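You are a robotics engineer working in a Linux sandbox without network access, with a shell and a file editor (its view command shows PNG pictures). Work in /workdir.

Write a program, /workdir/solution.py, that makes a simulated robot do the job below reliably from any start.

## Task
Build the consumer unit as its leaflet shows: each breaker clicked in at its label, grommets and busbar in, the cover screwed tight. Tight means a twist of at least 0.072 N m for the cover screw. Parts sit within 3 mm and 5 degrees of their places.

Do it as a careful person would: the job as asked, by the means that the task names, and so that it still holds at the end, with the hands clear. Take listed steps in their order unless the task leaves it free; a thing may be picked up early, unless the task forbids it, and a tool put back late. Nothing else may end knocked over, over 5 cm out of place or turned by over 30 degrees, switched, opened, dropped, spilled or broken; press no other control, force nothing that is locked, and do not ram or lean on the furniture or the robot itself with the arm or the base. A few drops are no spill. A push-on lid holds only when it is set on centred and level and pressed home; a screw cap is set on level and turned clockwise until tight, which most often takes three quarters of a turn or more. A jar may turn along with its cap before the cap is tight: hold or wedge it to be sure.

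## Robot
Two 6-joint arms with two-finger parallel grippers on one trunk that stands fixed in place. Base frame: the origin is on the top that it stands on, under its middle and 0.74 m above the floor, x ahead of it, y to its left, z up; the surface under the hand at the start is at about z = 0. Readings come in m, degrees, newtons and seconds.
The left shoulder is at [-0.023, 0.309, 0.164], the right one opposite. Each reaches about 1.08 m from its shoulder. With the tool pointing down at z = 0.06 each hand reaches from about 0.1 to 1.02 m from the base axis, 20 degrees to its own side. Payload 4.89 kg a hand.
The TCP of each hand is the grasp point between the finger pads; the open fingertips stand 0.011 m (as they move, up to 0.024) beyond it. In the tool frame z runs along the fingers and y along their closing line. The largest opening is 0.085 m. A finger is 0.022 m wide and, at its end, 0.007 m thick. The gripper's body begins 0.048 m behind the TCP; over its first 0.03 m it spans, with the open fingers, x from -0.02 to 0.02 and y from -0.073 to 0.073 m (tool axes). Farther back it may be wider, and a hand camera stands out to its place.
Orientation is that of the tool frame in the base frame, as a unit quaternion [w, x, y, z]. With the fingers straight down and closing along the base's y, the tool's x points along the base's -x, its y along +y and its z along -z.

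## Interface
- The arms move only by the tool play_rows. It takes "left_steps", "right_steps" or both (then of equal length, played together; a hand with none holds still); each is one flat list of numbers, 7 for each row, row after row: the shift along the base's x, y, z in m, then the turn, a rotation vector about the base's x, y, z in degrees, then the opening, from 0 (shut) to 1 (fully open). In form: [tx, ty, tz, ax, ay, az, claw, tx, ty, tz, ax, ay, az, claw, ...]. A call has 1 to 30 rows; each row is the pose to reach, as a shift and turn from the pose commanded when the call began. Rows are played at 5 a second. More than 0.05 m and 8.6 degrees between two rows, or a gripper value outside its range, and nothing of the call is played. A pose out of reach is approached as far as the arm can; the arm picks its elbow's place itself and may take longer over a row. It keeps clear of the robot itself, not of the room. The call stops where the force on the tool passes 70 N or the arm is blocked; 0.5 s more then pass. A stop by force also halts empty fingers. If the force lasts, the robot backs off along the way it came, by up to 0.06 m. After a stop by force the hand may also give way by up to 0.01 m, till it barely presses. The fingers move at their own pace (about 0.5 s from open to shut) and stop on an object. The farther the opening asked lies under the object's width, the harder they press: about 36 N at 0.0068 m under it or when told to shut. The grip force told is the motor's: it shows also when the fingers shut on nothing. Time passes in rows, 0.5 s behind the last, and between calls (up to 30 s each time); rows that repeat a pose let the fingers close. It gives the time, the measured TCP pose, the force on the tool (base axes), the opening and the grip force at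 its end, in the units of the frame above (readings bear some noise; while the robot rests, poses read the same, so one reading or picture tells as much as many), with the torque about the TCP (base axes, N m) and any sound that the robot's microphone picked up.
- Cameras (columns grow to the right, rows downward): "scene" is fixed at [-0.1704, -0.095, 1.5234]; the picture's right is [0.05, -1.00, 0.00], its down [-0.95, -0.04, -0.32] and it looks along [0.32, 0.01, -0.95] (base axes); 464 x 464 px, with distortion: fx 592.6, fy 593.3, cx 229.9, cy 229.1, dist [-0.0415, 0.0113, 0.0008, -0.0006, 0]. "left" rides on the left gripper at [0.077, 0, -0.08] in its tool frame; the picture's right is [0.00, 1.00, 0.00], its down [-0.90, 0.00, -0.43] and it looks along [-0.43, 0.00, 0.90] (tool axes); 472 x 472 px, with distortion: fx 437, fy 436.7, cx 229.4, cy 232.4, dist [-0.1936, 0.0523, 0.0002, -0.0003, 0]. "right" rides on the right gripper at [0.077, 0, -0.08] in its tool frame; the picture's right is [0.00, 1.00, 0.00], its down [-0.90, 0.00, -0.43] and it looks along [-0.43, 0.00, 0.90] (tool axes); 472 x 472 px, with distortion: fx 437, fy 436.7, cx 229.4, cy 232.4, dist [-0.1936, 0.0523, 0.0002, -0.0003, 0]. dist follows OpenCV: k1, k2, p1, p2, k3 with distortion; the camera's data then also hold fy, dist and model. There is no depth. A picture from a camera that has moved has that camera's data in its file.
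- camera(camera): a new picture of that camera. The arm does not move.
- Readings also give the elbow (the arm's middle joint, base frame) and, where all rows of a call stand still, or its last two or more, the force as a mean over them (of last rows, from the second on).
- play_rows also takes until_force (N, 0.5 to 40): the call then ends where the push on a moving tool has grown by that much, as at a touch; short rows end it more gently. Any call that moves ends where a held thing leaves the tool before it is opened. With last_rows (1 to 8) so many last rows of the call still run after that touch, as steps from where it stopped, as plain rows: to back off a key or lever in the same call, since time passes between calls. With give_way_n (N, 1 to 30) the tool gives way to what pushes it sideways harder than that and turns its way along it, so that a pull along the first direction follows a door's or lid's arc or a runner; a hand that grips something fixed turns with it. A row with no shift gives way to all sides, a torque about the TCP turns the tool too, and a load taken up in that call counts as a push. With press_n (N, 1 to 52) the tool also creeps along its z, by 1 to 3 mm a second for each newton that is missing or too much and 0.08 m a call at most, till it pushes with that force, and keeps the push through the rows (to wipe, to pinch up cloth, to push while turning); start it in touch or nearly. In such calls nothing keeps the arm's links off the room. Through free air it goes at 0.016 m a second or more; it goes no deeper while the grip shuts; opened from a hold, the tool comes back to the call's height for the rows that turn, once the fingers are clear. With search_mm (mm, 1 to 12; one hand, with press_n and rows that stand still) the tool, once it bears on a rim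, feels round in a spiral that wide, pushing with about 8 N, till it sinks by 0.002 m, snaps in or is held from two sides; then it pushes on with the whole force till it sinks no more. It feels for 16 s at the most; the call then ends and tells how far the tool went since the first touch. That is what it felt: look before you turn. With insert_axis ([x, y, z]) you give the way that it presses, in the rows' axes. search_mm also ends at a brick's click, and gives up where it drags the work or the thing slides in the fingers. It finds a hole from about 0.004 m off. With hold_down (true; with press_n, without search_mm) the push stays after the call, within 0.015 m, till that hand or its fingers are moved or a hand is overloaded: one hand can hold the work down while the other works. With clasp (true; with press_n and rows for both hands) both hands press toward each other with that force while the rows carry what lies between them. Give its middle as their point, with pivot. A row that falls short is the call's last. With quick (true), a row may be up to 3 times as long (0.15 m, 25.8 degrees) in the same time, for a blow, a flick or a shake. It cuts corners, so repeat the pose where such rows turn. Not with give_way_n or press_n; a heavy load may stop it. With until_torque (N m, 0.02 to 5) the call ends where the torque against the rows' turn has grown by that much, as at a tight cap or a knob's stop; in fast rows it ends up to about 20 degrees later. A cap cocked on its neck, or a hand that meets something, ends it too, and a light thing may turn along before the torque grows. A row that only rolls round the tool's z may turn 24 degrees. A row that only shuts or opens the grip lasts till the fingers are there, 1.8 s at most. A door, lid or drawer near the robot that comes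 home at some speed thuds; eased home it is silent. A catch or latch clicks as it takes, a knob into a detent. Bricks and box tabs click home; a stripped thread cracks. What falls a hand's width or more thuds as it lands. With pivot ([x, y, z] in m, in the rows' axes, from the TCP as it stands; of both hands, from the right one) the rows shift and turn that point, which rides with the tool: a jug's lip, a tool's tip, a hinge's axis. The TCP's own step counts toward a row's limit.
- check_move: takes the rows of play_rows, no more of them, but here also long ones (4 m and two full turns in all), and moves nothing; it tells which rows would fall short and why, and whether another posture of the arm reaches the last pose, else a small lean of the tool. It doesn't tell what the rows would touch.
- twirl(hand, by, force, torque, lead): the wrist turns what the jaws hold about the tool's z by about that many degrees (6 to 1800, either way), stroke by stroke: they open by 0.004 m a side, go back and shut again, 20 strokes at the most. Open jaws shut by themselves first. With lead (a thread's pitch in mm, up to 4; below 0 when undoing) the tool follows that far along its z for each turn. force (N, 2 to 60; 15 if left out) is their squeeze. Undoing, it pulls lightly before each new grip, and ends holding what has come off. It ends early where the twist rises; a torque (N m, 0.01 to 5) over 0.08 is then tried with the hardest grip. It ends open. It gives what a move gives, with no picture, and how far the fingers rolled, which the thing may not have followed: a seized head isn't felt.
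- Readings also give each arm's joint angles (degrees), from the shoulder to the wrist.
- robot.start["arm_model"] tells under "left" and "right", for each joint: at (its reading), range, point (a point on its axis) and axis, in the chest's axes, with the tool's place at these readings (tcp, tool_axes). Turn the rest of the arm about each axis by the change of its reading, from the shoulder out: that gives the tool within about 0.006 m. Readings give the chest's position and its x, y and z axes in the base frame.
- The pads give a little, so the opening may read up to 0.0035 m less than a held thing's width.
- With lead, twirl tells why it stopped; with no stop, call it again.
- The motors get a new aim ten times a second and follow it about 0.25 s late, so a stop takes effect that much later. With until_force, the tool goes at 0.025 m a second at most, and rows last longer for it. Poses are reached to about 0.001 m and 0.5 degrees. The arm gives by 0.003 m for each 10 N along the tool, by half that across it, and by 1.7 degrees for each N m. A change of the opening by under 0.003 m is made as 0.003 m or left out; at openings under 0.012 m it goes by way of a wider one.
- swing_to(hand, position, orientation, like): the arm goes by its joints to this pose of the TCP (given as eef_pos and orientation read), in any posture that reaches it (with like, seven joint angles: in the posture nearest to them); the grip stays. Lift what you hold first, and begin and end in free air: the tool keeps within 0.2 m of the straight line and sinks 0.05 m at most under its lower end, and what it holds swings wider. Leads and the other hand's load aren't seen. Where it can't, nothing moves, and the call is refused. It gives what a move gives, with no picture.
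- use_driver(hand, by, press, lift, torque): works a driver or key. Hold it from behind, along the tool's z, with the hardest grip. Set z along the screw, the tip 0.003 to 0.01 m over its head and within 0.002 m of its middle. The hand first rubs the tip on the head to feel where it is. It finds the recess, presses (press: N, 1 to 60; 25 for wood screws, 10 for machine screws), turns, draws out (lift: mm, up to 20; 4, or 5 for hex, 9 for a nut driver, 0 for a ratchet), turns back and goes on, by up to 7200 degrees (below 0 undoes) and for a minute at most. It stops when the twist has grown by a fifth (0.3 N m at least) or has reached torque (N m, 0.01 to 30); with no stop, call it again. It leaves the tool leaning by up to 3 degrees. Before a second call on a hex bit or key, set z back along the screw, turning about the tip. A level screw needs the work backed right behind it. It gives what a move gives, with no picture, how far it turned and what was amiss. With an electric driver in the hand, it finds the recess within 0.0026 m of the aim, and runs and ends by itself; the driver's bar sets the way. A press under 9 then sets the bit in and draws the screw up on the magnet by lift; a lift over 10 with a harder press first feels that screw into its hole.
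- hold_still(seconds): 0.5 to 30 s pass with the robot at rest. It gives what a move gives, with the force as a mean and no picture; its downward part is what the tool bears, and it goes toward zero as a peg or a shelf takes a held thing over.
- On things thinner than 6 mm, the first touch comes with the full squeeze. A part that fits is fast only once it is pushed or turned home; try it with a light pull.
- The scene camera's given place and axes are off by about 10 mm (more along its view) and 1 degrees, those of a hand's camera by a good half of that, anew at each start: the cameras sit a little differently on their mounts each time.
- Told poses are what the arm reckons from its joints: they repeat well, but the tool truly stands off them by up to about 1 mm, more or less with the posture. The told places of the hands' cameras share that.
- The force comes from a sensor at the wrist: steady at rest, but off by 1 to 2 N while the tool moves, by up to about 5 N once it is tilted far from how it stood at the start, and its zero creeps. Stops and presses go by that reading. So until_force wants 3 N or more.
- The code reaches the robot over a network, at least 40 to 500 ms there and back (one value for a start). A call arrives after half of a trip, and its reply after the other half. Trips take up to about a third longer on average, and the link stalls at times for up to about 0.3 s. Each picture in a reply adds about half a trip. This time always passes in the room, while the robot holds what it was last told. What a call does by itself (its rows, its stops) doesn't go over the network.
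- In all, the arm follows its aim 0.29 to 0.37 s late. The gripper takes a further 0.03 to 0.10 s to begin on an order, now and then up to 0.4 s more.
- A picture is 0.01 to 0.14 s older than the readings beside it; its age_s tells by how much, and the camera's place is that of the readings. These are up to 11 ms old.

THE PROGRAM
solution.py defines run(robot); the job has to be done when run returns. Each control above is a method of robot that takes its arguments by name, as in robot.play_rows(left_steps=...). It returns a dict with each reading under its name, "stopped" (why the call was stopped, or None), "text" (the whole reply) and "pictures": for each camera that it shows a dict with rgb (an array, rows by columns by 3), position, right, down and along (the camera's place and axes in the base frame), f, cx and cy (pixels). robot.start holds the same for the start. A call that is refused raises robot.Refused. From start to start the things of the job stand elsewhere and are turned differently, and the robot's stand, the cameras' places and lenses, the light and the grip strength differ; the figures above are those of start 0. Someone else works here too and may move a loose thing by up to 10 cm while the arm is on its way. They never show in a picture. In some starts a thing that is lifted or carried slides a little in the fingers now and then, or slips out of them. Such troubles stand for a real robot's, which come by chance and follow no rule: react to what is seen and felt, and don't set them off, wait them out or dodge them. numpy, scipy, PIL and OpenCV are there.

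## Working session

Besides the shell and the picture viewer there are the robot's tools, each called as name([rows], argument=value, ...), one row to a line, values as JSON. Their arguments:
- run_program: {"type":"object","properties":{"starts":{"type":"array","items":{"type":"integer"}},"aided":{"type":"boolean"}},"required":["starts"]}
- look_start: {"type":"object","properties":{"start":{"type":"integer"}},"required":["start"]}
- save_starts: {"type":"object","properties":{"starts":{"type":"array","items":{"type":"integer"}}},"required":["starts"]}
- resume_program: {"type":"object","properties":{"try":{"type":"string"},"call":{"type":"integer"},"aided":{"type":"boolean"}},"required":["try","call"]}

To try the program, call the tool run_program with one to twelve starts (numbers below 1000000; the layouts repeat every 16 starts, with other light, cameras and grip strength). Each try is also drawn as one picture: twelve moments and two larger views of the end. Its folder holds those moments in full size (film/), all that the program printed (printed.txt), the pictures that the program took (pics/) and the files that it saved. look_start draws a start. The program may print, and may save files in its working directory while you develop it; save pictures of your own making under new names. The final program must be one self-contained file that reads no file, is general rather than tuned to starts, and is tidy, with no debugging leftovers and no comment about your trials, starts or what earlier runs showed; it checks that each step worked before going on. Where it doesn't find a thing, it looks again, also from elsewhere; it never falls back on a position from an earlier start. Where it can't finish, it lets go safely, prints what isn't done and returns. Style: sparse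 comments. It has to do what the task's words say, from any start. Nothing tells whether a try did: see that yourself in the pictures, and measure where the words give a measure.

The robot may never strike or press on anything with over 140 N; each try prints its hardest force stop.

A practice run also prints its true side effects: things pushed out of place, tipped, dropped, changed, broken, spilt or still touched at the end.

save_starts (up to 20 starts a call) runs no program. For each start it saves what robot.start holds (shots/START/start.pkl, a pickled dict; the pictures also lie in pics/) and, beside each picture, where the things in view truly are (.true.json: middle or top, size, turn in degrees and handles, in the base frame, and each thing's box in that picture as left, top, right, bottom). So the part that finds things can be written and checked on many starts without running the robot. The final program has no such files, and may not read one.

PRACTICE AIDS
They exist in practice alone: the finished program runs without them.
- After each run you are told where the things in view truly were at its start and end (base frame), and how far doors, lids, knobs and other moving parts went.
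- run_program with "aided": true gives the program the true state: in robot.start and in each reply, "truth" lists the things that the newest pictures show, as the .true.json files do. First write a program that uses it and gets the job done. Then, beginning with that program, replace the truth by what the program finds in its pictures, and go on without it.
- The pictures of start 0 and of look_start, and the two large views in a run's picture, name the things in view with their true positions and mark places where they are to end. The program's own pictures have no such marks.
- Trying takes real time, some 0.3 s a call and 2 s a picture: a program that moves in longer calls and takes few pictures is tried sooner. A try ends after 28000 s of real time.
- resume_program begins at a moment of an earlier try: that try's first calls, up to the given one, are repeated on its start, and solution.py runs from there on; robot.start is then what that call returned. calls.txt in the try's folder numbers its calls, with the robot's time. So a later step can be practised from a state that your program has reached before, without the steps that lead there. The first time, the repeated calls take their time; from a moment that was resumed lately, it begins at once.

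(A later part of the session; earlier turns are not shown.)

```bash
cd /workdir; cat src/d_room.py src/e_screw.py src/f_parts.py
```

```text
# ---------------------------------------------------------------- clearances

class Solids:
    """Posed blocks and cylinders, to measure distances to."""

    def __init__(self, things):
        rows = [(t.T[:3, :3], carry(t.T, t.shape.mid[k]), t.shape.half[k], t.shape.round[k])
                for t in things for k in np.flatnonzero(t.shape.solid)]
        R, mid, self.half, self.round = (np.array(c) for c in zip(*rows))
        self.axes = np.concatenate(R, 1)
        self.offset = np.einsum("mij,mi->mj", R, mid).ravel()

    def gaps(self, balls):
        d = np.abs(balls[:, :3] @ self.axes - self.offset).reshape(len(balls), -1, 3)
        d[:, self.round, 0] = np.hypot(d[:, self.round, 0], d[:, self.round, 1])
        d[:, self.round, 1] = 0
        d -= self.half
        out = np.maximum(d, 0)
        return (np.sqrt((out * out).sum(-1)) + np.minimum(d.max(-1), 0)).min(1) - balls[:, 3]


def moved(T, balls):
    return np.c_[carry(T, balls[:, :3]), balls[:, 3]]


@functools.lru_cache(64)
def hand_balls(gap):
    """Balls that fill the gripper in the tool frame; the bulky ones have some room to spare."""
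    tip, g = tip_reach(gap) / MM, gap / 2 / MM
    balls = [(0, 0, -105, 42), (0, 0, -140, 45), (83, 0, -92, 23), (58, 0, -103, 12),
             (-43, 0, -81, 21), (-43, 0, -99, 21), (0, 0, -67, 22)]
    for s in (-1, 1):
        balls += [(x, s * (g + 3.6), tip - z, 3.6) for x in (-7.4, 0, 7.4) for z in (3.6, 11, 18, 26, 34)]
        balls += [(x, s * (g + y), tip, 0) for x in (-11, 11) for y in (0, 7.2)]
        balls += [(0, s * (g + 7), tip - z, 7.5) for z in (13, 22, 31)]
        balls += [(x, s * (g + y), tip - z, 10) for x in (-10, 10) for y, z in ((8, 49), (20, 48))]
        balls += [(0, s * 24, -72, 23), (0, s * 56, -68, 18), (0, s * (36 + 0.6 * g), tip - 66, 17)]
    return np.array(balls) * MM


@functools.lru_cache(64)
def part_balls(shape):
    """Small balls along the edges of a carried part."""
    P = shape.outline(shape.centre + X)[0]
    _, first = np.unique(np.round(P / 0.008), axis=0, return_index=True)
    P = np.r_[P[first], shape.corners] if not shape.round[shape.solid].any() else P[::2]
    return np.c_[P, np.zeros(len(P))]


def overlaps(thing, others):
    balls = moved(thing.T, np.r_[part_balls(thing.shape), [[*thing.shape.centre, 0]]])
    return bool(others) and Solids(others).gaps(balls).min() < -0.003


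def finger_shape(gap):
    tip, g = tip_reach(gap) / MM, gap / 2 / MM
    pieces = []
    for s in (-1, 1):
        pieces += [box("black", 11.8, (s * (g - 0.7), s * (g + 8.5)), (tip - 39, tip + 0.8)),
                   box("black", 9, (s * g, s * (g + 15)), (tip - 39, tip - 3)),
                   box("black", 20, (s * (g - 2), s * (g + 32)), (-70, tip - 34))]
    return Shape(pieces, 1000)


def tube(r, length):
    return Shape([rod("grey", 0, 0, r, (0, length))], 1000)


FLANGE = tube(76, 30)
FOOT = Shape([rod("grey", 0, 0, 76, (0, 95), solid=False), rod("grey", 0, 0, 77, (37, 95)), rod("grey", 0, 0, 62, (37, 232))], 1000)
HOUSING, UPPER_TUBE, ELBOW, FORE_TUBE = tube(63, 150), tube(52, 425), tube(60, 270), tube(44, 392)
WRIST_TUBE, KNUCKLE = tube(42, 250), tube(42, 160)
GRIPPER = Shape([rod("grey", 0, 0, 42, (-300, -78)), box("grey", 21, 74, (-90, 25)),
                 box("grey", (-57, 102), 20, (-112, -70))], 1000)
MAST = [Thing("mast", Shape([rod("grey", 0, 0, 48, (0, 80)), box("grey", (-100, 68), 28, (80, 104))], 1000), pose()),
        Thing("mast", tube(18, 1100), pose((0, 0, 0.1), ry(-14)))]
SELF_MARGIN = 0.016


def arm_things(chain, q):
    """The links, from the base to the hand."""
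    T, side, shoulder, elbow, wrist, out = chain.frames(q)
    across = aiming(side, Z)
    links = [(FOOT, pose(chain.base)), (HOUSING, pose(shoulder + 0.062 * side, across)),
             (UPPER_TUBE, pose(shoulder + 0.138 * side, aiming(elbow - shoulder, side))),
             (FORE_TUBE, pose(elbow + 0.007 * side, aiming(wrist - elbow, side))),
             (ELBOW, pose(elbow - 0.058 * side, across)), (WRIST_TUBE, pose(wrist - 0.06 * side, across)),
             (KNUCKLE, pose(wrist + SIDE * side - 0.055 * out, aiming(out, side))), (GRIPPER, T)]
    return [Thing("arm", shape, place) for shape, place in links]


def arm_balls(chain, q):
    """The tool pose, and balls along the upper arm, the forearm and the wrist."""
    T, side, shoulder, elbow, wrist, out = chain.frames(q)
    knuckle, top = wrist + SIDE * side, T[:3, 3] - HAND * T[:3, 2]

    def row(a, b, n, r):
        return np.c_[a + np.linspace(0, 1, n)[:, None] * (b - a), np.full(n, r)]

    heel = shoulder - 0.03 * unit(elbow - shoulder)
    upper = [row(shoulder + 0.1 * side, shoulder + 0.175 * side, 3, 0.066), row(heel + 0.138 * side, elbow + 0.138 * side, 9, 0.062),
             row(elbow - 0.02 * side, elbow + 0.17 * side, 4, 0.07)]
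    fore = row(elbow, wrist, 9, 0.052)
    joints = [row(wrist - 0.025 * side, knuckle, 5, 0.05), row(knuckle - 0.025 * out, top, 4, 0.05),
              row(top - 0.025 * T[:3, 2], top + 0.07 * T[:3, 2], 4, 0.05)]
    return T, np.concatenate(upper), fore, np.concatenate(joints)


class Space:
    """Tells how clear of the room and of the robot a posture of one arm is."""

    def __init__(self, chain, things, other_arm, gap, load=None, floor=0.0):
        self.chain, self.floor = chain, floor
        self.room, self.robot = Solids(things), Solids(other_arm + MAST)
        self.hand = hand_balls(gap) if load is None else np.r_[hand_balls(gap), load]

    def of_hand(self, T):
        return self.room.gaps(moved(T, self.hand)).min()

    def gaps(self, q):
        """To the room, to the robot itself, and down to the floor level."""
        T, upper, fore, wrist = arm_balls(self.chain, q)
        hand, own = moved(T, self.hand), arm_things(self.chain, q)
        balls = np.r_[hand, wrist, fore, upper]
        bulk = np.where(balls[:, 3] > 0.015, 0.007, 0)
        n, m = len(hand) + len(wrist), len(balls) - len(upper)
        robot = min((self.robot.gaps(balls) + bulk).min(), (Solids(own[:3]).gaps(balls[:n]) + bulk[:n]).min(),
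                    Solids(own[3:4]).gaps(hand).min() + 0.007)
        return np.array([self.room.gaps(balls).min(), robot - SELF_MARGIN,
                         (balls[:m, 2] - balls[:m, 3]).min() - self.floor])


LEVERS = np.radians([0.6, 0.6, 0.5, 0.3, 0.27, 0.12])
WAY_MARGINS = np.array([0.018, 0.008, 0.0])


def effort(a, b):
    """Roughly how far the hand goes between two postures."""
    return np.linalg.norm((a - b) * LEVERS, axis=-1)


def route(space, start, goal, rounds=500):
    """Postures that lead from start to goal; near its ends the way may be as tight as they are."""
    ends = [(q, np.minimum(space.gaps(q) - 0.001, WAY_MARGINS)) for q in (start, goal)]

    def fits(q):
        need = np.min([WAY_MARGINS] + [gaps for end, gaps in ends if effort(q, end) < 0.15], 0)
        return (space.gaps(q) >= need).all()

    def free(a, b):
        n = math.ceil(effort(a, b) / 0.02)
        return all(fits(a + (b - a) * k / n) for k in sorted(range(1, n + 1), key=lambda k: -(k & -k)))

    def shorten(way):
        if len(way) < 3:
            return way
        far = next(k for k in range(len(way) - 1, 0, -1) if k == 1 or free(way[0], way[k]))
        return way[:1] + shorten(way[far:])

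    if free(start, goal):
        return [start, goal]
    for rise in (0.04, 0.1, 0.2):
        way = [start, *(space.chain.ik(shift(z=rise) @ space.chain.fk(q)) for q in (start, goal)), goal]
        if all(q is not None for q in way) and all(free(a, b) for a, b in zip(way, way[1:])):
            return shorten(way)
    rng, trees = np.random.default_rng(1), [[[start]], [[goal]]]
    for k in range(rounds):
        aim = start + rng.random(6) * (goal - start) + rng.normal(size=6) * (15 + k / 8) * [1, 0.6, 0.8, 0.8, 0.6, 1.5]
        aim = np.clip(aim, space.chain.limits[:, 0] + 5, space.chain.limits[:, 1] - 5)
        aim[4] = np.clip(aim[4], 8, 165)
        for side, longest in ((k % 2, 0.25), (1 - k % 2, np.inf)):
            branch = min(trees[side], key=lambda way: effort(way[-1], aim))
            aim = branch[-1] + (aim - branch[-1]) * min(1, longest / max(effort(branch[-1], aim), 1e-9))
            if not free(branch[-1], aim):
                break
            trees[side].append(branch + [aim])
        else:
            return shorten(trees[0][-1] + trees[1][-1][-2::-1])
    return None


# ---------------------------------------------------------------- seeing screws

def screw_outline(T, eye):
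    """Points around a screw's silhouette, and the way out at each."""
    sight = unit(carry(inv(T), eye))
    side = unit(np.cross(Z, sight))
    front = np.cross(side, Z) * np.sign(sight[2])
    marks = [(s * r * side + z * Z, s * side) for r, low, high in ((2.25, -13.6, 0), (4.3, 0, 3.8))
             for z in np.arange(low + 0.5, high) for s in (-1, 1)]
    for r, z, way, hidden in ((1.95, -13.8, -1, 0), (3.8, 3.8, 1, 0), (4.3, 0, -1, 2.75)):
        for t in np.arange(0.4 - r, r, 0.9):
            if abs(t) >= hidden:
                d = math.sqrt(r * r - t * t)
                marks.append((t * side - way * d * front + z * Z, t * abs(sight[2]) * side + way * max(d, 0.2 * r) * Z))
    points, out = np.array(marks).transpose(1, 0, 2)
    return carry(T, points * MM), unit(out) @ T[:3, :3].T


def match_screw(poses, shifts, views, others=()):
    """Of these poses and shifts, the one with the best outline, glints within and calm without; and its score."""
    scores, middle = np.zeros((len(poses), len(shifts))), carry(poses[0], SCREW.centre)
    for view in views:
        light = np.log(view.rgb.mean(2) + 12)
        busy = cv2.GaussianBlur(np.abs(light - cv2.GaussianBlur(light, (0, 0), 1.5)), (0, 0), 0.8)
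        chart = np.dstack([cv2.Sobel(light, -1, 1, 0) / 8, cv2.Sobel(light, -1, 0, 1) / 8, busy / (busy + 0.015)])
        slide = (view.project(middle + shifts) - view.project(middle))[:, None]
        scale = view.f[0] * MM / np.linalg.norm(middle - view.T[:3, 3])
        for row, T in zip(scores, poses):
            points, out = screw_outline(T, view.T[:3, 3])
            shown, uv = view.sees(points, others), view.project(points)
            if shown.sum() >= 12:
                uv, out = uv[shown], unit(view.project(points + 1e-4 * out) - uv)[shown]
                on, within, without = (cv2.remap(chart, np.float32(uv + mm * scale * out + slide), None, cv2.INTER_LINEAR)
                                       for mm in (0, -1.2, 1.8))
                step = np.abs((on[..., :2] * out).sum(-1))
                row += (step / (step + 0.04) + 0.5 * (within[..., 2] - without[..., 2])).sum(1) / (0.3 * len(shown) + 0.7 * len(uv))
    i, k = np.unravel_index(scores.argmax(), scores.shape)
    return pose(shifts[k]) @ poses[i], scores[i, k] / len(views)


def lattice(reach, step, u=X, v=Y):
    ticks = np.arange(-reach, reach + step / 2, step) * MM
    return np.array([a * u + b * v for a in ticks for b in ticks])


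SCREW_LYING = pose((0, 0, 0.0041), ry(79.5))


def lying_screw(near, views, others, reach=7):
    """The pose and the score of a screw that lies within reach (mm) of a point."""
    def turned(point, yaws):
        rest = pose(-carry(SCREW_LYING, SCREW.centre) * [1, 1, 0]) @ SCREW_LYING
        return [pose(point * [1, 1, 0], rz(yaw)) @ rest for yaw in yaws]

    T, _ = match_screw(turned(near, range(0, 360, 8)), lattice(reach, 0.6), views, others)
    yaws = heading(T[:3, 2]) + np.arange(-9, 10, 1.5)
    return match_screw(turned(carry(T, SCREW.centre), yaws), lattice(1, 0.2), views, others)


# ---------------------------------------------------------------- the parts and the ways to hold them

HALF_TURN = turn(rz(180))
RAIL_Z, SLOT_Y, SLOT_Z, NOTCH_Y, NOTCH_Z, RIM_Z, LID_Z = np.array([17.2, -35, 54.5, 73.45, 51.5, 82.7, 86.3]) * MM
NOTCHES, HOLES = np.array([-60, 0, 60]) * MM, np.array([-104, 104]) * MM
BREAKERS = {"red": ("main switch", 2), "black": ("earth leakage breaker", 2), "purple": ("oven breaker", 1),
            "yellow": ("hob breaker", 1), "blue": ("socket breaker", 1), "orange": ("fan breaker", 1),
            "green": ("lighting breaker", 1), "white": ("blanking piece", 1)}


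def resting(shape, R):
    return pose((0, 0, -(shape.corners @ R[2]).min()), R)


class Grip:
    """The TCP's pose on a part, the width that it holds, and the opening that it comes and goes with."""

    def __init__(self, T, width, opening, cost, final):
        self.T, self.width, self.opening, self.cost, self.final = T, width, opening, cost, final


def grips(across, width, spares, tips, cost=0.0, final=False, ahead=-Z):
    """tips holds (the middle of the fingertips in mm, the hand's lean from ahead about the closing line)."""
    found = []
    for (tip, lean), (k, spare), side in itertools.product(tips, enumerate(spares), (1, -1)):
        R = aiming(from_rotvec(math.radians(lean) * across) @ ahead, side * across)
        T = pose(np.array(tip) * MM - tip_reach(width * MM - 0.002) * R[:, 2], R)
        found.append(Grip(T, width * MM, (width + 2 * spare) * MM, cost + 0.3 * k + final * abs(lean) / 20, final))
    return found


def leaning(leans, low):
    """Fingertips that lean both ways, with their lower corner at this height."""
    return [((0, 0, low + 11 * math.sin(math.radians(a))), s * a) for a in leans for s in (-1, 1)]


class Kind:
    """rests are the ways to lie on the table, the usual ones first; after the turn twin, a part looks much the same."""

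    def __init__(self, plain, rests, holds=(), usual=1, twin=None):
        self.plain, self.rests, self.grips, self.usual, self.twin = plain, rests, holds, usual, twin


def breaker_kind(ways):
    plain = breaker_shape(ways, None)
    holds = grips(Y, 44.2, (9, 5), [((x, 0, 49), 0) for x in ((-4, 4) if ways == 1 else (0,))], final=True)
    holds += grips(Y, 44.2, (9, 5), leaning((25, 45, 60, 90), 48.5))
    holds += grips(X, 18 * ways - 0.5, (7,), [((0, 0, 44), 0)] + leaning((25, 50), 42), 0.5)
    for s in (-1, 1):
        holds += grips(Z, 45.5, (8,), [((0, y, 22.75), a) for y in (-36, 36) for a in (-30, 0, 30)], 1.0, ahead=s * X)
    return Kind(plain, [resting(plain, R) for R in (rz(0), ry(90), rx(90))], holds, ways, HALF_TURN)


def grommet_kind():
    holds = grips(Y, 9, (8, 4), [((0, 0, 14), 0)], final=True)
    holds += grips(Y, 9, (8, 4), [((x, 0, 18), 0) for x in (-5, 0, 5)], 0.5, True)
    holds += grips(Y, 9, (8, 4), leaning((25, 45), 12) + leaning((25,), 17) + [((0, 0, 12), a) for a in (-135, 135)])
    holds += grips(X, 34, (7,), [((0, 0, 16), 0)] + [((0, s * y, z), -s * a) for s in (-1, 1)
                                                     for y, z, a in ((4.3, 12, 45), (-3.4, 15, 90))], 0.5)
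    rests = [resting(GROMMET, R) for R in (rz(0), rx(90), ry(90), rx(180))]
    return Kind(GROMMET, rests, holds, twin=rests[3])


def busbar_kind():
    def tab(*tips):
        return [((0, s * y, z), -s * a) for y, z, a in tips for s in (-1, 1)]

    holds = grips(X, 21.4, (7,), tab((3, 16, 0), (3.5, 18, 20), (5.4, 15.6, 35)), final=True)
    holds += grips(X, 21.4, (7,), tab((-3.4, 26.5, 90), (1, 20, 65)))
    return Kind(BUSBAR, [pose(), resting(BUSBAR, rx(90))], holds, 2)


def screw_kind():
    """In a tight place the hand leans, with a corner of the fingertips at the screw, and may be turned askew."""
    def cornered(x, across):
        edge = 11 * np.cross(Z, across)
        return [([x, 0, 0.5] + np.sign(a) * from_rotvec(math.radians(a) * across) @ edge, a)
                for a in (0, -15, 15, -30, 30, -40, 40, -50, 50, -60, 60)]

    holds = [grip for grip in grips(Y, 8.9, (5,), [((8, 0, 0.5), 0)], final=True) if grip.T[0, 0] > 0]
    for askew in (0, -15, 15, -30, 30, 90, 75, 105):
        across, side = rz(askew) @ Y, abs(askew) < 45
        holds += grips(across, 8.9 if side else 17.5, (5, 3.5), cornered(1.6 if side else -5.3, across),
                       0.3 + abs(wrap(2 * askew) if side else askew - 90) / 60 + 0.7 * (not side))
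    for grip in holds:
        grip.T = inv(SCREW_LYING) @ grip.T
    return Kind(SCREW, [SCREW_LYING], holds)


KINDS = {
    1: breaker_kind(1), 2: breaker_kind(2), "grommet": grommet_kind(), "busbar": busbar_kind(), "screw": screw_kind(),
    "cover": Kind(COVER, [shift(z=0.006)], grips(Y, 11, (5,), [((0, 36.95, 7), 0)], final=True), twin=HALF_TURN),
    "driver": Kind(DRIVER, [shift(z=0.006)], grips(Y, 42, (12,), [((0, 0, 185), 0)], final=True), twin=HALF_TURN),
    "rack": Kind(RACK, [pose()]), "holder": Kind(HOLDER, [pose()]), "block": Kind(BLOCK, [pose()]),
    "leaflet": Kind(LEAFLET, [pose((0, 0, 0.005), rx(55))]),
}


class Part(Thing):
    """A thing of the job. In its place it may stand in so many ways, evenly turned about z."""

    def __init__(self, name, ways=1, kind=None, shape=None, paint=None):
        self.kind, self.ways, self.paint, self.done = KINDS[kind or name], ways, paint, False
        super().__init__(name, shape or self.kind.plain, None)

    def look_alikes(self, T):
        return [T] if self.kind.twin is None or self.paint == "white" else [T, T @ self.kind.twin]


def inventory():
    parts = [Part(name, 1 + (paint == "white"), width, None if paint == "white" else breaker_shape(width, paint), paint)
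             for paint, (name, width) in BREAKERS.items()]
    parts += [Part(name, 2) for name in ("grommet", "grommet", "grommet", "busbar")]
    parts += [Part(name) for name in ("cover", "rack", "holder", "block")]
    return parts + [Part("leaflet", shape=LEAFLET_BULK), Part("driver", 12)]
```

```bash
cd /workdir; cat src/g_arm.py src/h_bench.py
```

```text
# ---------------------------------------------------------------- moving and looking

class Trouble(Exception):
    """A step didn't work out."""


class Astray(Trouble):
    """A part isn't where it was thought to be."""


PARKED = np.array([100.0, -25, 70, 45, 90, 0])
CAMERA_LEAN = 25.5


class Arm:
    def __init__(self, bench, name):
        start = bench.robot.start
        self.bench, self.name = bench, name
        self.chain = Chain(start["arm_model"][name], np.array(start["chest position"]))
        self.read(start)
        self.opening = min(self.gap, FULL_GAP)
        self.mount, self.load, self.box, self.way_out, self.heard = np.eye(4), None, None, None, ""
        self.lens = inv(self.T) @ View(start["pictures"][name], self.mount).told

    def read(self, reply):
        w, x, y, z = reply[self.name + "_orientation"]
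        self.T = pose(reply[self.name + "_eef_pos"], Rotation.from_quat([x, y, z, w]).as_matrix())
        self.q = np.delete(np.array(reply[self.name + "_joint angles"], float), 2)
        self.gap, self.force = reply[self.name + "_finger_gap"], np.array(reply[self.name + "_ft_force"])

    @property
    def other(self):
        return next(arm for arm in self.bench.arms if arm is not self)

    @property
    def parked(self):
        return effort(self.q, PARKED) < 0.03

    @property
    def held(self):
        return self.T @ self.load.T

    def call(self, tool, **arguments):
        reply = getattr(self.bench.robot, tool)(**arguments)
        for arm in self.bench.arms:
            arm.read(reply)
        self.heard += str(reply.get("heard", ""))
        if self.load and self.gap < 0.003:
            raise Astray(f"the {self.load.name} slipped from the fingers")
        return reply

    def rows(self, poses):
        claw = min(1.0, self.opening / FULL_GAP)
        return {self.name + "_steps": [float(v) for T in poses for v in (
            *(T[:3, 3] - self.T[:3, 3]), *np.degrees(rotvec(T[:3, :3] @ self.T[:3, :3].T)), claw)]}

    def play(self, poses, **options):
        """Plays TCP poses as rows, till they end or one call is stopped; gives the last reply."""
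        while True:
            n = next((k for k, T in enumerate(poses[:30]) if apart(self.T, T)[1] > 165), 30)
            part, poses = poses[:n], poses[n:]
            reply = self.call("play_rows", **self.rows(part), **options)
            if reply["stopped"] or not poses or apart(self.T, part[-1])[0] > 0.008:
                return reply

    def follow(self, poses):
        reply = self.play(poses + poses[-1:])
        far, angle = apart(self.T, poses[-1])
        if reply["stopped"] or far > 0.008 or angle > 3:
            raise Trouble(reply["stopped"] or f"the {self.name} hand fell short")

    def straight(self, T, step=0.02):
        self.follow(line(self.T, T, step))

    def touch(self, T, force=5, step=0.005):
        """Goes straight toward T; tells whether something was met on the way."""
        stopped = self.play(line(self.T, T, step) + [T], until_force=force)["stopped"]
        if not stopped and apart(self.T, T)[0] > 0.004:
            raise Trouble(f"the {self.name} hand fell short")
        return bool(stopped)

    def settle(self, T):
        """Comes down to T till it is met closely: the joints stick, but alike each time."""
        for _ in range(4):
            self.follow(line(self.T, shift(z=0.006) @ T, 0.01) + [shift(z=z) @ T for z in (0.008, 0.004, 0)])
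            if np.linalg.norm((self.T - T)[:2, 3]) < 0.00025:
                break

    def press(self, force, **options):
        """Pushes down with this force, and eases off again."""
        before = self.force[2]
        self.play([self.T] * 8, press_n=force, insert_axis=[0, 0, -1], **options)
        self.play([shift(z=0.00034 * max(0, self.force[2] - before)) @ self.T] * 2)

    def grip(self, opening):
        self.opening = opening
        return self.play([self.T] * 3)

    def space(self, gap=None, load=None, without=(), floor=0.0, other=None):
        things = [t for t in self.bench.obstacles() if t not in without]
        balls = None if load is None else moved(load.T, part_balls(load.shape))
        other = arm_things(self.other.chain, PARKED if other is None else other)
        return Space(self.chain, things, other, self.gap if gap is None else gap, balls, floor)

    def travel(self, q):
        """Goes to a posture, above all that may stand on the table."""
        if q is None:
            raise Trouble(f"the place is out of the {self.name} arm's reach")
        if q is not PARKED and not self.other.parked:
            self.other.travel(PARKED)
        self.way_out = None
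        gap = self.gap if self.load else max(self.gap, self.opening)
        way = route(self.space(gap, self.load, floor=self.bench.floor, other=self.other.q), self.q, q)
        if way is None:
            raise Trouble(f"there is no free way for the {self.name} arm")
        poses = []
        for a, b in zip(way, way[1:]):
            fine = [self.chain.fk(a + (b - a) * t) for t in np.linspace(0, 1, 41)]
            steps = np.array([apart(A, B) for A, B in zip(fine, fine[1:])]) / [0.04, 7.5]
            along = np.r_[0, np.cumsum(steps.max(1) + 1e-9)]
            marks = np.interp(np.linspace(0, along[-1], math.ceil(along[-1]) + 1), along, np.linspace(0, 1, 41))
            poses += [self.chain.fk(a + (b - a) * t) for t in marks]
        self.follow(poses[1:])

    def screens(self, q, other):
        return arm_things(self.chain, q)[:5] + arm_things(self.other.chain, other) + MAST

    def look(self):
        picture = self.bench.robot.camera(camera=self.name)["pictures"][self.name]
        fingers = Thing("fingers", finger_shape(self.gap), self.T)
        return View(picture, self.mount, [fingers] + self.screens(self.q, self.other.q))

    def outlook(self, target, distance, angles, others=()):
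        """The handiest posture for a view of target, of these (heading, lean, cost); None if there is none."""
        options, space = [], self.space(floor=self.bench.floor)
        for yaw, lean, cost in angles:
            R = rz(yaw) @ ry(CAMERA_LEAN - lean) @ DOWN
            T = pose(target - distance * R @ self.lens[:3, 2] - R @ self.lens[:3, 3], R)
            T[2, 3] = max(T[2, 3], self.bench.floor + 0.026)
            q = self.chain.ik(T, margin=8)
            if q is not None:
                options.append((cost + effort(q, self.q), q, carry(T, self.lens[:3, 3])))
        for _, q, eye in sorted(options, key=lambda o: o[0]):
            if (space.gaps(q) >= WAY_MARGINS).all() and in_sight(eye, target[None], [*self.screens(q, PARKED), *others])[0]:
                return q
        return None

    def look_at(self, target, distance, angles, others=()):
        q = self.outlook(np.asarray(target, float), distance, angles, others)
        if q is None:
            return None
        self.opening = FULL_GAP
        self.travel(q)
        return self.look()


def angles(leans, yaws=range(-180, 180, 15)):
    """Camera headings and leans; each later lean is less welcome."""
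    return [(yaw, lean, 0.4 * k) for k, lean in enumerate(leans) for yaw in yaws]


# ---------------------------------------------------------------- what is on the table

NEARBY, WIDE = spread((6, 6, 0.4), (0.4, 0.4, 5)), (14, 8, 4, 3, 2, 2)


def block_out(x, y, height):
    return Thing("unseen", Shape([box("grey", x, y, (0, height))], 10000), pose())


def misfits(parts, T, views, others):
    """How unlike each of these parts of one kind the thing at T is; breakers differ by their levers."""
    if parts[0].paint is None:
        return [0] * len(parts)
    shape = breaker_shape(BREAKERS[parts[0].paint][1], "red")
    levers = [contrast(tones(shape, place, views, others), "red", "white") for place in (T, T @ HALF_TURN)]
    return [(max if part.paint == "white" else min)(unlikeness(lever, part.paint) for lever in levers) for part in parts]


def fit_part(part, T, views, others, loyalty=0.0, **options):
    """Like fit, but whichever way round the part shows best; the other way has to win by loyalty."""
    fits = [fit(part.shape, place, views, others=others, **options) for place in part.look_alikes(T)]
    return max(fits, key=lambda f: (f[1] - 0.4) * f[2] + loyalty * (f is fits[0]))


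class Bench:
    """The robot, and what it knows of the table."""

    def __init__(self, robot):
        self.robot = robot
        self.arms = [Arm(self, name) for name in HANDS]
        self.things, self.lost, self.specks, self.floor = [], inventory(), [], 0.27
        self.unseen = [block_out((710, 1500), 1500, 420)] + [Thing("foot", FLANGE, pose(a.chain.base)) for a in self.arms]
        self.stands = [MAST[0]] + [Thing("foot", FOOT, pose(arm.chain.base)) for arm in self.arms]

    def obstacles(self):
        return self.things + self.unseen

    def named(self, name):
        return [t for t in self.things if t.name == name]

    def besides(self, *things):
        return [t for t in self.things if t not in things]

    def find_box(self):
        for arm in self.arms:
            for x, y in itertools.product((0.35, 0.2, 0.5), (0, -0.22, 0.22, -0.44, 0.44)):
                view = arm.look_at((x, y, 0), 0.46, angles((10, 25)))
                if view is not None:
                    T, score, count = spot_box(view, np.array([x, y]), 0.1, pose(), 180)
                    if score > 0.6 and count > 200:
                        return T
        raise Trouble("the box is nowhere to be seen")

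    def calibrate(self, arm, T):
        views, side = [], np.sign(arm.chain.base[1])
        for sights in (((110, 25), (45, 45), (0, 5), (-45, 45), (-110, 25)), ((80, 15), (20, 30), (-20, 30), (-80, 15))):
            for yaw, lean in sights:
                views.append(arm.look_at(T[:3, 3] + 0.04 * Z, 0.36, angles((lean, 25), side * yaw + np.array([-20, 0, 20]))))
            views = [v for v in views if v]
            arm.box, score = calibrate(arm.mount, T, views)
            if score > 0.55:
                return views
        raise Trouble(f"the {arm.name} camera's pictures of the box don't agree")

    def sights(self, arm, shifted):
        """Points that this hand looks at to scan its side of the table."""
        points = [self.centre + [x, y, 0] for k, y in enumerate(np.linspace(-0.42, 0.42, 7))
                  for x in ((-0.22, 0.05), (0.05, -0.22))[k % 2]]
        own = points[6:] if arm.name == "left" else points[:6][::-1]
        return [p + shifted * np.array([0.05, 0.03, 0]) for p in own]

    def scan(self, arm, k=0):
        leans = ((0, 15, 30), (20, 30, 5), (30, 15, 0))[k]
        return [v for v in (arm.look_at(p, 0.41, angles(leans)) for p in self.sights(arm, (0, 1, -1)[k])) if v]

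    def survey(self):
        T, views = self.find_box(), []
        self.centre = T[:3, 3] * [1, 1, 0]
        self.area = np.array([(-0.06, self.centre[1] - 0.58), (0.67, self.centre[1] + 0.62)])
        for arm in self.arms:
            views += self.calibrate(arm, T) + self.scan(arm)
            T = arm.box
        self.box = Thing("box", BASE, blend(self.arms[0].box, self.arms[1].box, 0.5))
        self.things = [self.box]
        for k in range(3):
            views += [view for arm in self.arms[::-1] if k for view in self.scan(arm, k)]
            survey = Survey(views, *self.area)
            self.take_stock(survey, thorough=k > 0, first=k == 0)
            if not self.lost:
                break
        self.insist()
        self.specks, self.labels = self.likely_screws(survey, 4), self.read_labels(views)
        self.fence()

    def insist(self):
        self.lost = [part for part in self.lost if part.kind.grips]
        if self.lost:
            raise Trouble("can't find the " + " and the ".join(part.name for part in self.lost))

    def fence(self):
        """From here on the hands may go low, except beyond what has been looked at."""
        for (_, y), s in zip(self.area, (-1, 1)):
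            self.unseen += [block_out((160, 1500), (y / MM, s * 2000), 70),
                            block_out((440, 1500), (y / MM - s * 40, s * 2000), 275),
                            block_out(1500, (s * max(abs(y) / MM + 150, 720), s * 2000), 200)]
        self.floor = 0.1

    def place(self, part, T):
        part.T = T
        self.lost.remove(part)
        self.things.append(part)

    def take_stock(self, survey, thorough=True, first=False):
        """Places the lost things that the survey shows, the large ones first."""
        def add(*names, **options):
            lost = {KINDS[name]: [part for part in self.lost if part.kind is KINDS[name]] for name in names}
            wanted = [(kind, kind.plain, kind.rests if thorough else kind.rests[:kind.usual], len(parts))
                      for kind, parts in lost.items() if parts]
            found = survey.pick_out(wanted, self.things + self.stands, **options)
            for kind, parts in lost.items():
                seen = [t for t in found if t.name is kind]
                others = [self.things + [t for t in found if t is not thing] for thing in seen]
                costs = [misfits(parts, thing.T, survey.views, rest) for thing, rest in zip(seen, others)]
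                for i, k in zip(*linear_sum_assignment(np.reshape(costs, (len(seen), len(parts))))):
                    T = seen[i].T
                    self.place(parts[k], T if kind.twin is None else fit_part(parts[k], T, survey.views, others[i], reaches=(3, 2))[0])

        survey.forget([] if first else self.things)
        for name in ("cover", "rack", "holder"):
            add(name, least=0.65)
        survey.forget(self.things)
        add("leaflet")
        add("block")
        for block, driver in itertools.product(self.named("block"), [p for p in self.lost if p.name == "driver"]):
            T, score, _ = fit_part(driver, block.T @ driver.kind.rests[0], survey.views, self.things, reaches=(3, 2))
            note("driver", score)
            if score > 0.4:
                self.place(driver, T)
        survey.forget(self.named("leaflet") + self.named("driver") if first else self.things)
        add(1, 2, least=0.58)
        if first:
            self.things += survey.foreign(self.things + self.stands)
        survey.forget(self.things)
        add("grommet", "busbar", hints=self.slots(), least=0.53)

    def slots(self):
        """Where grommets and busbar may stand in their rack."""
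        places = [("grommet", shift(x, 0, 0.008)) for x in (-0.14, -0.08, -0.02)] + [("busbar", shift(0.1, 0, 0.0075))]
        return [(KINDS[name], T @ place) for rack in self.named("rack") for T in (rack.T, rack.T @ HALF_TURN) for name, place in places]

    def likely_screws(self, survey, most):
        survey.forget(self.things + self.stands)
        specks = [p for _, p in survey.specks(most + 8)]
        return [p for p in specks if ((p[:2] > self.area[0] + 0.06) & (p[:2] < self.area[1] - 0.06)).all()][:most]

    def look_round(self, point, distance, count, others=()):
        """Pictures of a point from several sides."""
        views = []
        for arm in sorted(self.arms, key=lambda a: abs(np.linalg.norm(point - a.chain.base) - 0.45) + 0.15 * a.parked):
            yaws = range(-180, 180, 15)
            while len(views) < count and (view := arm.look_at(point, distance, angles((20, 35, 5), yaws), others)):
                views.append(view)
                yaws = [yaw for yaw in yaws if abs(wrap(yaw + 180 - heading(arm.T[:3, 0]))) > 55]
        return views

    def surveys(self, part):
        """Ever wider looks at the table, from where the part was last."""
        if part.T is not None:
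            middle, views = part.middle * [1, 1, 0], []
            for distance in (0.32, 0.46):
                views += self.look_round(middle, distance, 3)
                yield Survey(views, middle[:2] - distance / 2, middle[:2] + distance / 2)
        views = []
        for k in (1, 2):
            views += [view for arm in sorted(self.arms, key=lambda a: a.parked) for view in self.scan(arm, k)]
            yield Survey(views, *self.area)

    def has_left(self, thing, views):
        """Whether the pictures that show its place all fail to show the thing."""
        scores = []
        for view in views:
            _, score, count = fit(thing.shape, thing.T, [view], NEARBY, reaches=WIDE[1:], others=self.besides(thing))
            scores += [score] if count > 50 else []
            if max(scores, default=0) > 0.48:
                return False
        note("gone?", thing.name, np.array(scores + [0]))
        return len(scores) > 1

    def search(self, part):
        """Finds a part that has gone astray, and any other that is seen to have moved."""
        self.things, self.lost = self.besides(part), [part]
        if part.shape is SCREW and part.T is None and self.find_screw(part):
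            return
        for survey in self.surveys(part):
            for thing in [t for t in self.things if isinstance(t, Part) and not t.done and t.shape not in (SCREW, LEAFLET_BULK)]:
                if self.has_left(thing, survey.views):
                    self.things.remove(thing)
                    self.lost.append(thing)
            if any(thing.shape is not SCREW for thing in self.lost):
                self.take_stock(survey)
            if part.shape is SCREW and part in self.lost:
                self.specks = self.likely_screws(survey, 3) + self.specks
                self.find_screw(part, 3)
            note("search", len(survey.views), [t.name for t in self.lost], part.middle if part.T is not None else "", part.T[2, :3] if part.T is not None else "")
            if not any(thing.kind.grips for thing in self.lost):
                break
        self.insist()

    def find_screw(self, screw, most=None):
        """Has a close look at one speck after the other."""
        for speck in self.specks[:most]:
            self.specks.pop(0)
            views = self.look_round(speck, 0.22, 2, self.things)
            T, score = lying_screw(speck, views, self.things) if views else (None, 0)
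            note("speck", speck, score)
            if score > 0.66:
                self.place(screw, T)
                return True
        return False

    def read_labels(self, views):
        """The middle of each breaker's place along the rail, by the colours of the label strip."""
        paints, ways, costs = [p for p in BREAKERS for _ in range(BREAKERS[p][1])], np.arange(-81, 82, 18) * MM, []
        for x in ways:
            P = carry(self.box.T, [(x, 0.072, 0.044), (x, 0.072, 0.0505)])
            facing = [v for v in views if unit(v.T[:3, 3] - P[0]) @ self.box.T[:3, 1] < -0.3 and v.sees(P, [self.box]).all()]
            if not facing:
                raise Trouble("the labels can't be read")
            ratio = np.median([np.log(np.divide(*(v.sample(v.project(P))[:, 0] + 1))) for v in facing], 0)
            costs.append([unlikeness(ratio, p) for p in paints])
        labels = np.array(paints)[linear_sum_assignment(costs)[1]]
        return {BREAKERS[p][0]: ways[labels == p].mean() for p in BREAKERS}
```

```bash
cd /workdir; cat src/i_plan.py src/k_run.py
```

```text
# ---------------------------------------------------------------- choosing a hand and a grip

CARRY_Z = 0.112


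def approach(tool):
    """The pose from which the hand comes in along its fingers."""
    return tool @ shift(z=-max(0.08, (0.13 - tool[2, 3]) / max(-tool[2, 2], 0.5)))


def hoist(shape, T, tool):
    """The tool pose that takes a part at T clear of all that stands on the table."""
    if shape is SCREW and T[2, 3] < 0.02:
        return approach(tool)
    return shift(z=max(0.025, CARRY_Z - carry(T, shape.corners)[:, 2].min())) @ tool


class Move:
    """Taking a part with this arm and grip to a target: a pose on the table, or at last one in the box's frame."""

    def __init__(self, cost, arm, grip, target, final):
        self.cost, self.arm, self.grip, self.target, self.final = cost, arm, grip, target, final


ROOMY, USUAL, TIGHT, SQUEEZE = (0.008, 0.008), (0.002, 0.001), (0.0005, 0.001), (0.0003, -0.008)
STEEP = 0.45


def downward(grip, T):
    return -(T @ grip.T)[2, 2]


class Planner:
    def __init__(self, bench, part, without=()):
        self.bench, self.part, self.without, self.spaces = bench, part, [part, *without], {}
        self.holds = list(itertools.product(bench.arms, part.kind.grips))

    def cost(self, arm, grip, T, margins=USUAL):
        """How awkward it is to take or leave the part at T like this; infinite where it can't be done."""
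        tool = T @ grip.T
        if tool[2, 2] > -0.05 or moved(tool, hand_balls(grip.width - 0.002))[:, 2].min() < 0.0003:
            return np.inf
        top = hoist(self.part.shape, T, tool)
        way = [arm.chain.ik(P, margin=5) for P in (tool, blend(tool, top, 0.025 / apart(tool, top)[0]), top, approach(tool))]
        if any(q is None or q[2] < 18 or not 14 < q[4] < 166 for q in way) or np.ptp(way, axis=0).max() > 70:
            return np.inf
        if (arm, grip.opening) not in self.spaces:
            self.spaces[arm, grip.opening] = arm.space(grip.opening, without=self.without)
        room = np.inf
        for q in way:
            gaps = self.spaces[arm, grip.opening].gaps(q)
            if (gaps < [*margins, 0]).any():
                return np.inf
            room = min(room, gaps[0], gaps[1] + 0.003)
        stretch = max(0, 40 - way[0][2]) / 40 + 0.3 * np.linalg.norm(tool[:3, 3] - arm.chain.base)
        return max(0, 1 - room / 0.01) + grip.cost + stretch

    def options(self, T, holds, margins):
        costs = [(self.cost(arm, grip, T, margins), arm, grip) for arm, grip in holds]
        return sorted((c for c in costs if c[0] < np.inf), key=lambda c: c[0])

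    def endings(self, places, holds=None):
        """The ways to put the part in one of these places."""
        holds = holds or [hold for hold in self.holds if hold[1].final]
        goals = [place @ turn(rz(360 * k / self.part.ways)) for place in places for k in range(self.part.ways)]
        return [Move(cost, arm, grip, goal, True) for goal in goals
                for cost, arm, grip in self.options(self.bench.box.T @ goal, holds, TIGHT)]

    def rests(self):
        """The part's ways to lie, beginning with the present one."""
        rests = self.part.kind.rests
        rests = rests + [rest @ HALF_TURN for rest in rests if abs(rest[2, 2]) < 0.1]
        present = max(rests, key=lambda rest: rest[2, :3] @ self.part.T[2, :3])
        return [present] + [rest for rest in rests if rest is not present]

    def spots(self, rest):
        """Free places on the table, the handiest first."""
        bench, shape = self.bench, self.part.shape
        (_, low), (_, high) = bench.area
        points = np.array(list(itertools.product(np.arange(0.12, 0.56, 0.02), np.arange(low + 0.12, high - 0.12, 0.02), [0.004])))
        specks = [Thing("speck", SCREW, pose(p)) for p in bench.specks]
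        solids = Solids([t for t in bench.obstacles() + bench.stands + specks if t is not self.part])
        free = solids.gaps(np.c_[points, np.zeros(len(points))])
        way = np.linalg.norm(points - self.part.middle, axis=1) + np.linalg.norm(points - bench.box.middle, axis=1)
        rest, tried = pose(-carry(rest, shape.centre) * [1, 1, 0]) @ rest, []
        for k in np.argsort(0.15 * way - np.minimum(free, 0.09)):
            if free[k] > 0.02 and all(np.linalg.norm(points[k] - p) > 0.035 for p in tried):
                tried.append(points[k])
                places = [pose(points[k] * [1, 1, 0], rz(yaw)) @ rest for yaw in range(0, 360, 30)]
                yield [T for T in places if solids.gaps(moved(T, part_balls(shape))).min() > 0.012]

    def to_table(self, rest, starts, onward=None):
        """A move to a free place, from which one of the onward holds can take the part again."""
        starts = [start for start in starts if downward(start[2], rest) > STEEP][:10]
        holds = [hold for hold in onward or () if downward(hold[1], rest) > STEEP]
        for places in itertools.islice(self.spots(rest), 30 if starts and (holds or onward is None) else 0):
            moves = [Move(first + cost - downward(grip, T), arm, grip, T, False) for T in places
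                     if onward is None or any(self.cost(*hold, T, ROOMY) < np.inf for hold in holds)
                     for first, arm, grip in starts for cost in [self.cost(arm, grip, T, (0.005, 0.004))] if cost < np.inf]
            if moves:
                return min(moves, key=lambda m: m.cost)
        return None

    def starts(self, margins, failed=()):
        options = self.options(self.part.T, self.holds, margins)
        return [option for option in options if option[1:] not in failed] or options

    def next_move(self, places, margins, failed=()):
        """Straight to one of the places if one grip will do, else to the table, nearer to such a grip."""
        starts, endings = self.starts(margins, failed), self.endings(places)
        direct = [Move(cost + end.cost, arm, grip, end.target, True)
                  for cost, arm, grip in starts for end in endings if end.arm is arm and end.grip is grip]
        if direct or self.part.name == "driver":
            return min(direct, key=lambda m: m.cost, default=None)
        onward, rests = list(dict.fromkeys((end.arm, end.grip) for end in endings)), self.rests()
        for _ in range(3):
            for rest in rests:
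                if move := self.to_table(rest, starts, onward):
                    return move
            useful = [rest for rest in rests if any(downward(grip, rest) > STEEP for _, grip in onward)]
            onward = [hold for hold in self.holds if any(downward(hold[1], rest) > STEEP for rest in useful)]
        return None


# ---------------------------------------------------------------- the job

def steps(bench):
    """The leaflet's steps in their order, as (what is to be done, how)."""
    work = Work(bench)

    def grommet():
        part = next(t for t in bench.named("grommet") if not t.done)
        work.install(part, [shift(x, NOTCH_Y, NOTCH_Z) for x in NOTCHES], Fitting([(0, 0, 35)], 26, 24))

    def breaker(name):
        x = bench.labels[name]
        over = 69 if x > 0.07 else 11
        work.install(bench.named(name)[0], [shift(x, 0, RAIL_Z)], Fitting([(2, 0, over), (0, 0, over - 1)], 3.3, 22, True))

    def busbar():
        ways = [bench.labels[name] for paint, (name, width) in BREAKERS.items() if width == 1 and paint != "white"]
        x = np.mean(ways) + np.sign(bench.labels[BREAKERS["black"][0]] - np.mean(ways)) * 0.009
        work.install(bench.named("busbar")[0], [shift(x, SLOT_Y, SLOT_Z)], Fitting([(0, 0, 13)], 6, 24))

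    def cover():
        work.install(bench.named("cover")[0], [shift(z=RIM_Z)], Fitting([(0, 0, 18)], 3, 8))

    def screw():
        part = Part("screw", 24)
        bench.search(part)
        work.install(part, [shift(x, 0, LID_Z + STANDING) for x in HOLES])

    return ([("finding the parts", bench.survey)] + [(f"grommet {k + 1}", grommet) for k in range(3)]
            + [(name, functools.partial(breaker, name)) for name, _ in BREAKERS.values()]
            + [("busbar", busbar), ("cover", cover), ("screw 1", screw), ("screw 2", screw), ("tightening", work.tighten)])


def run(robot):
    bench = Bench(robot)
    to_do = steps(bench)
    try:
        while to_do:
            to_do[0][1]()
            to_do.pop(0)
        print("The consumer unit is built.")
    except (Trouble, robot.Refused) as trouble:
        print(f"Stopped: {trouble}. Not done: {', '.join(name for name, _ in to_do)}.")
    Work(bench).clear_hands()
```

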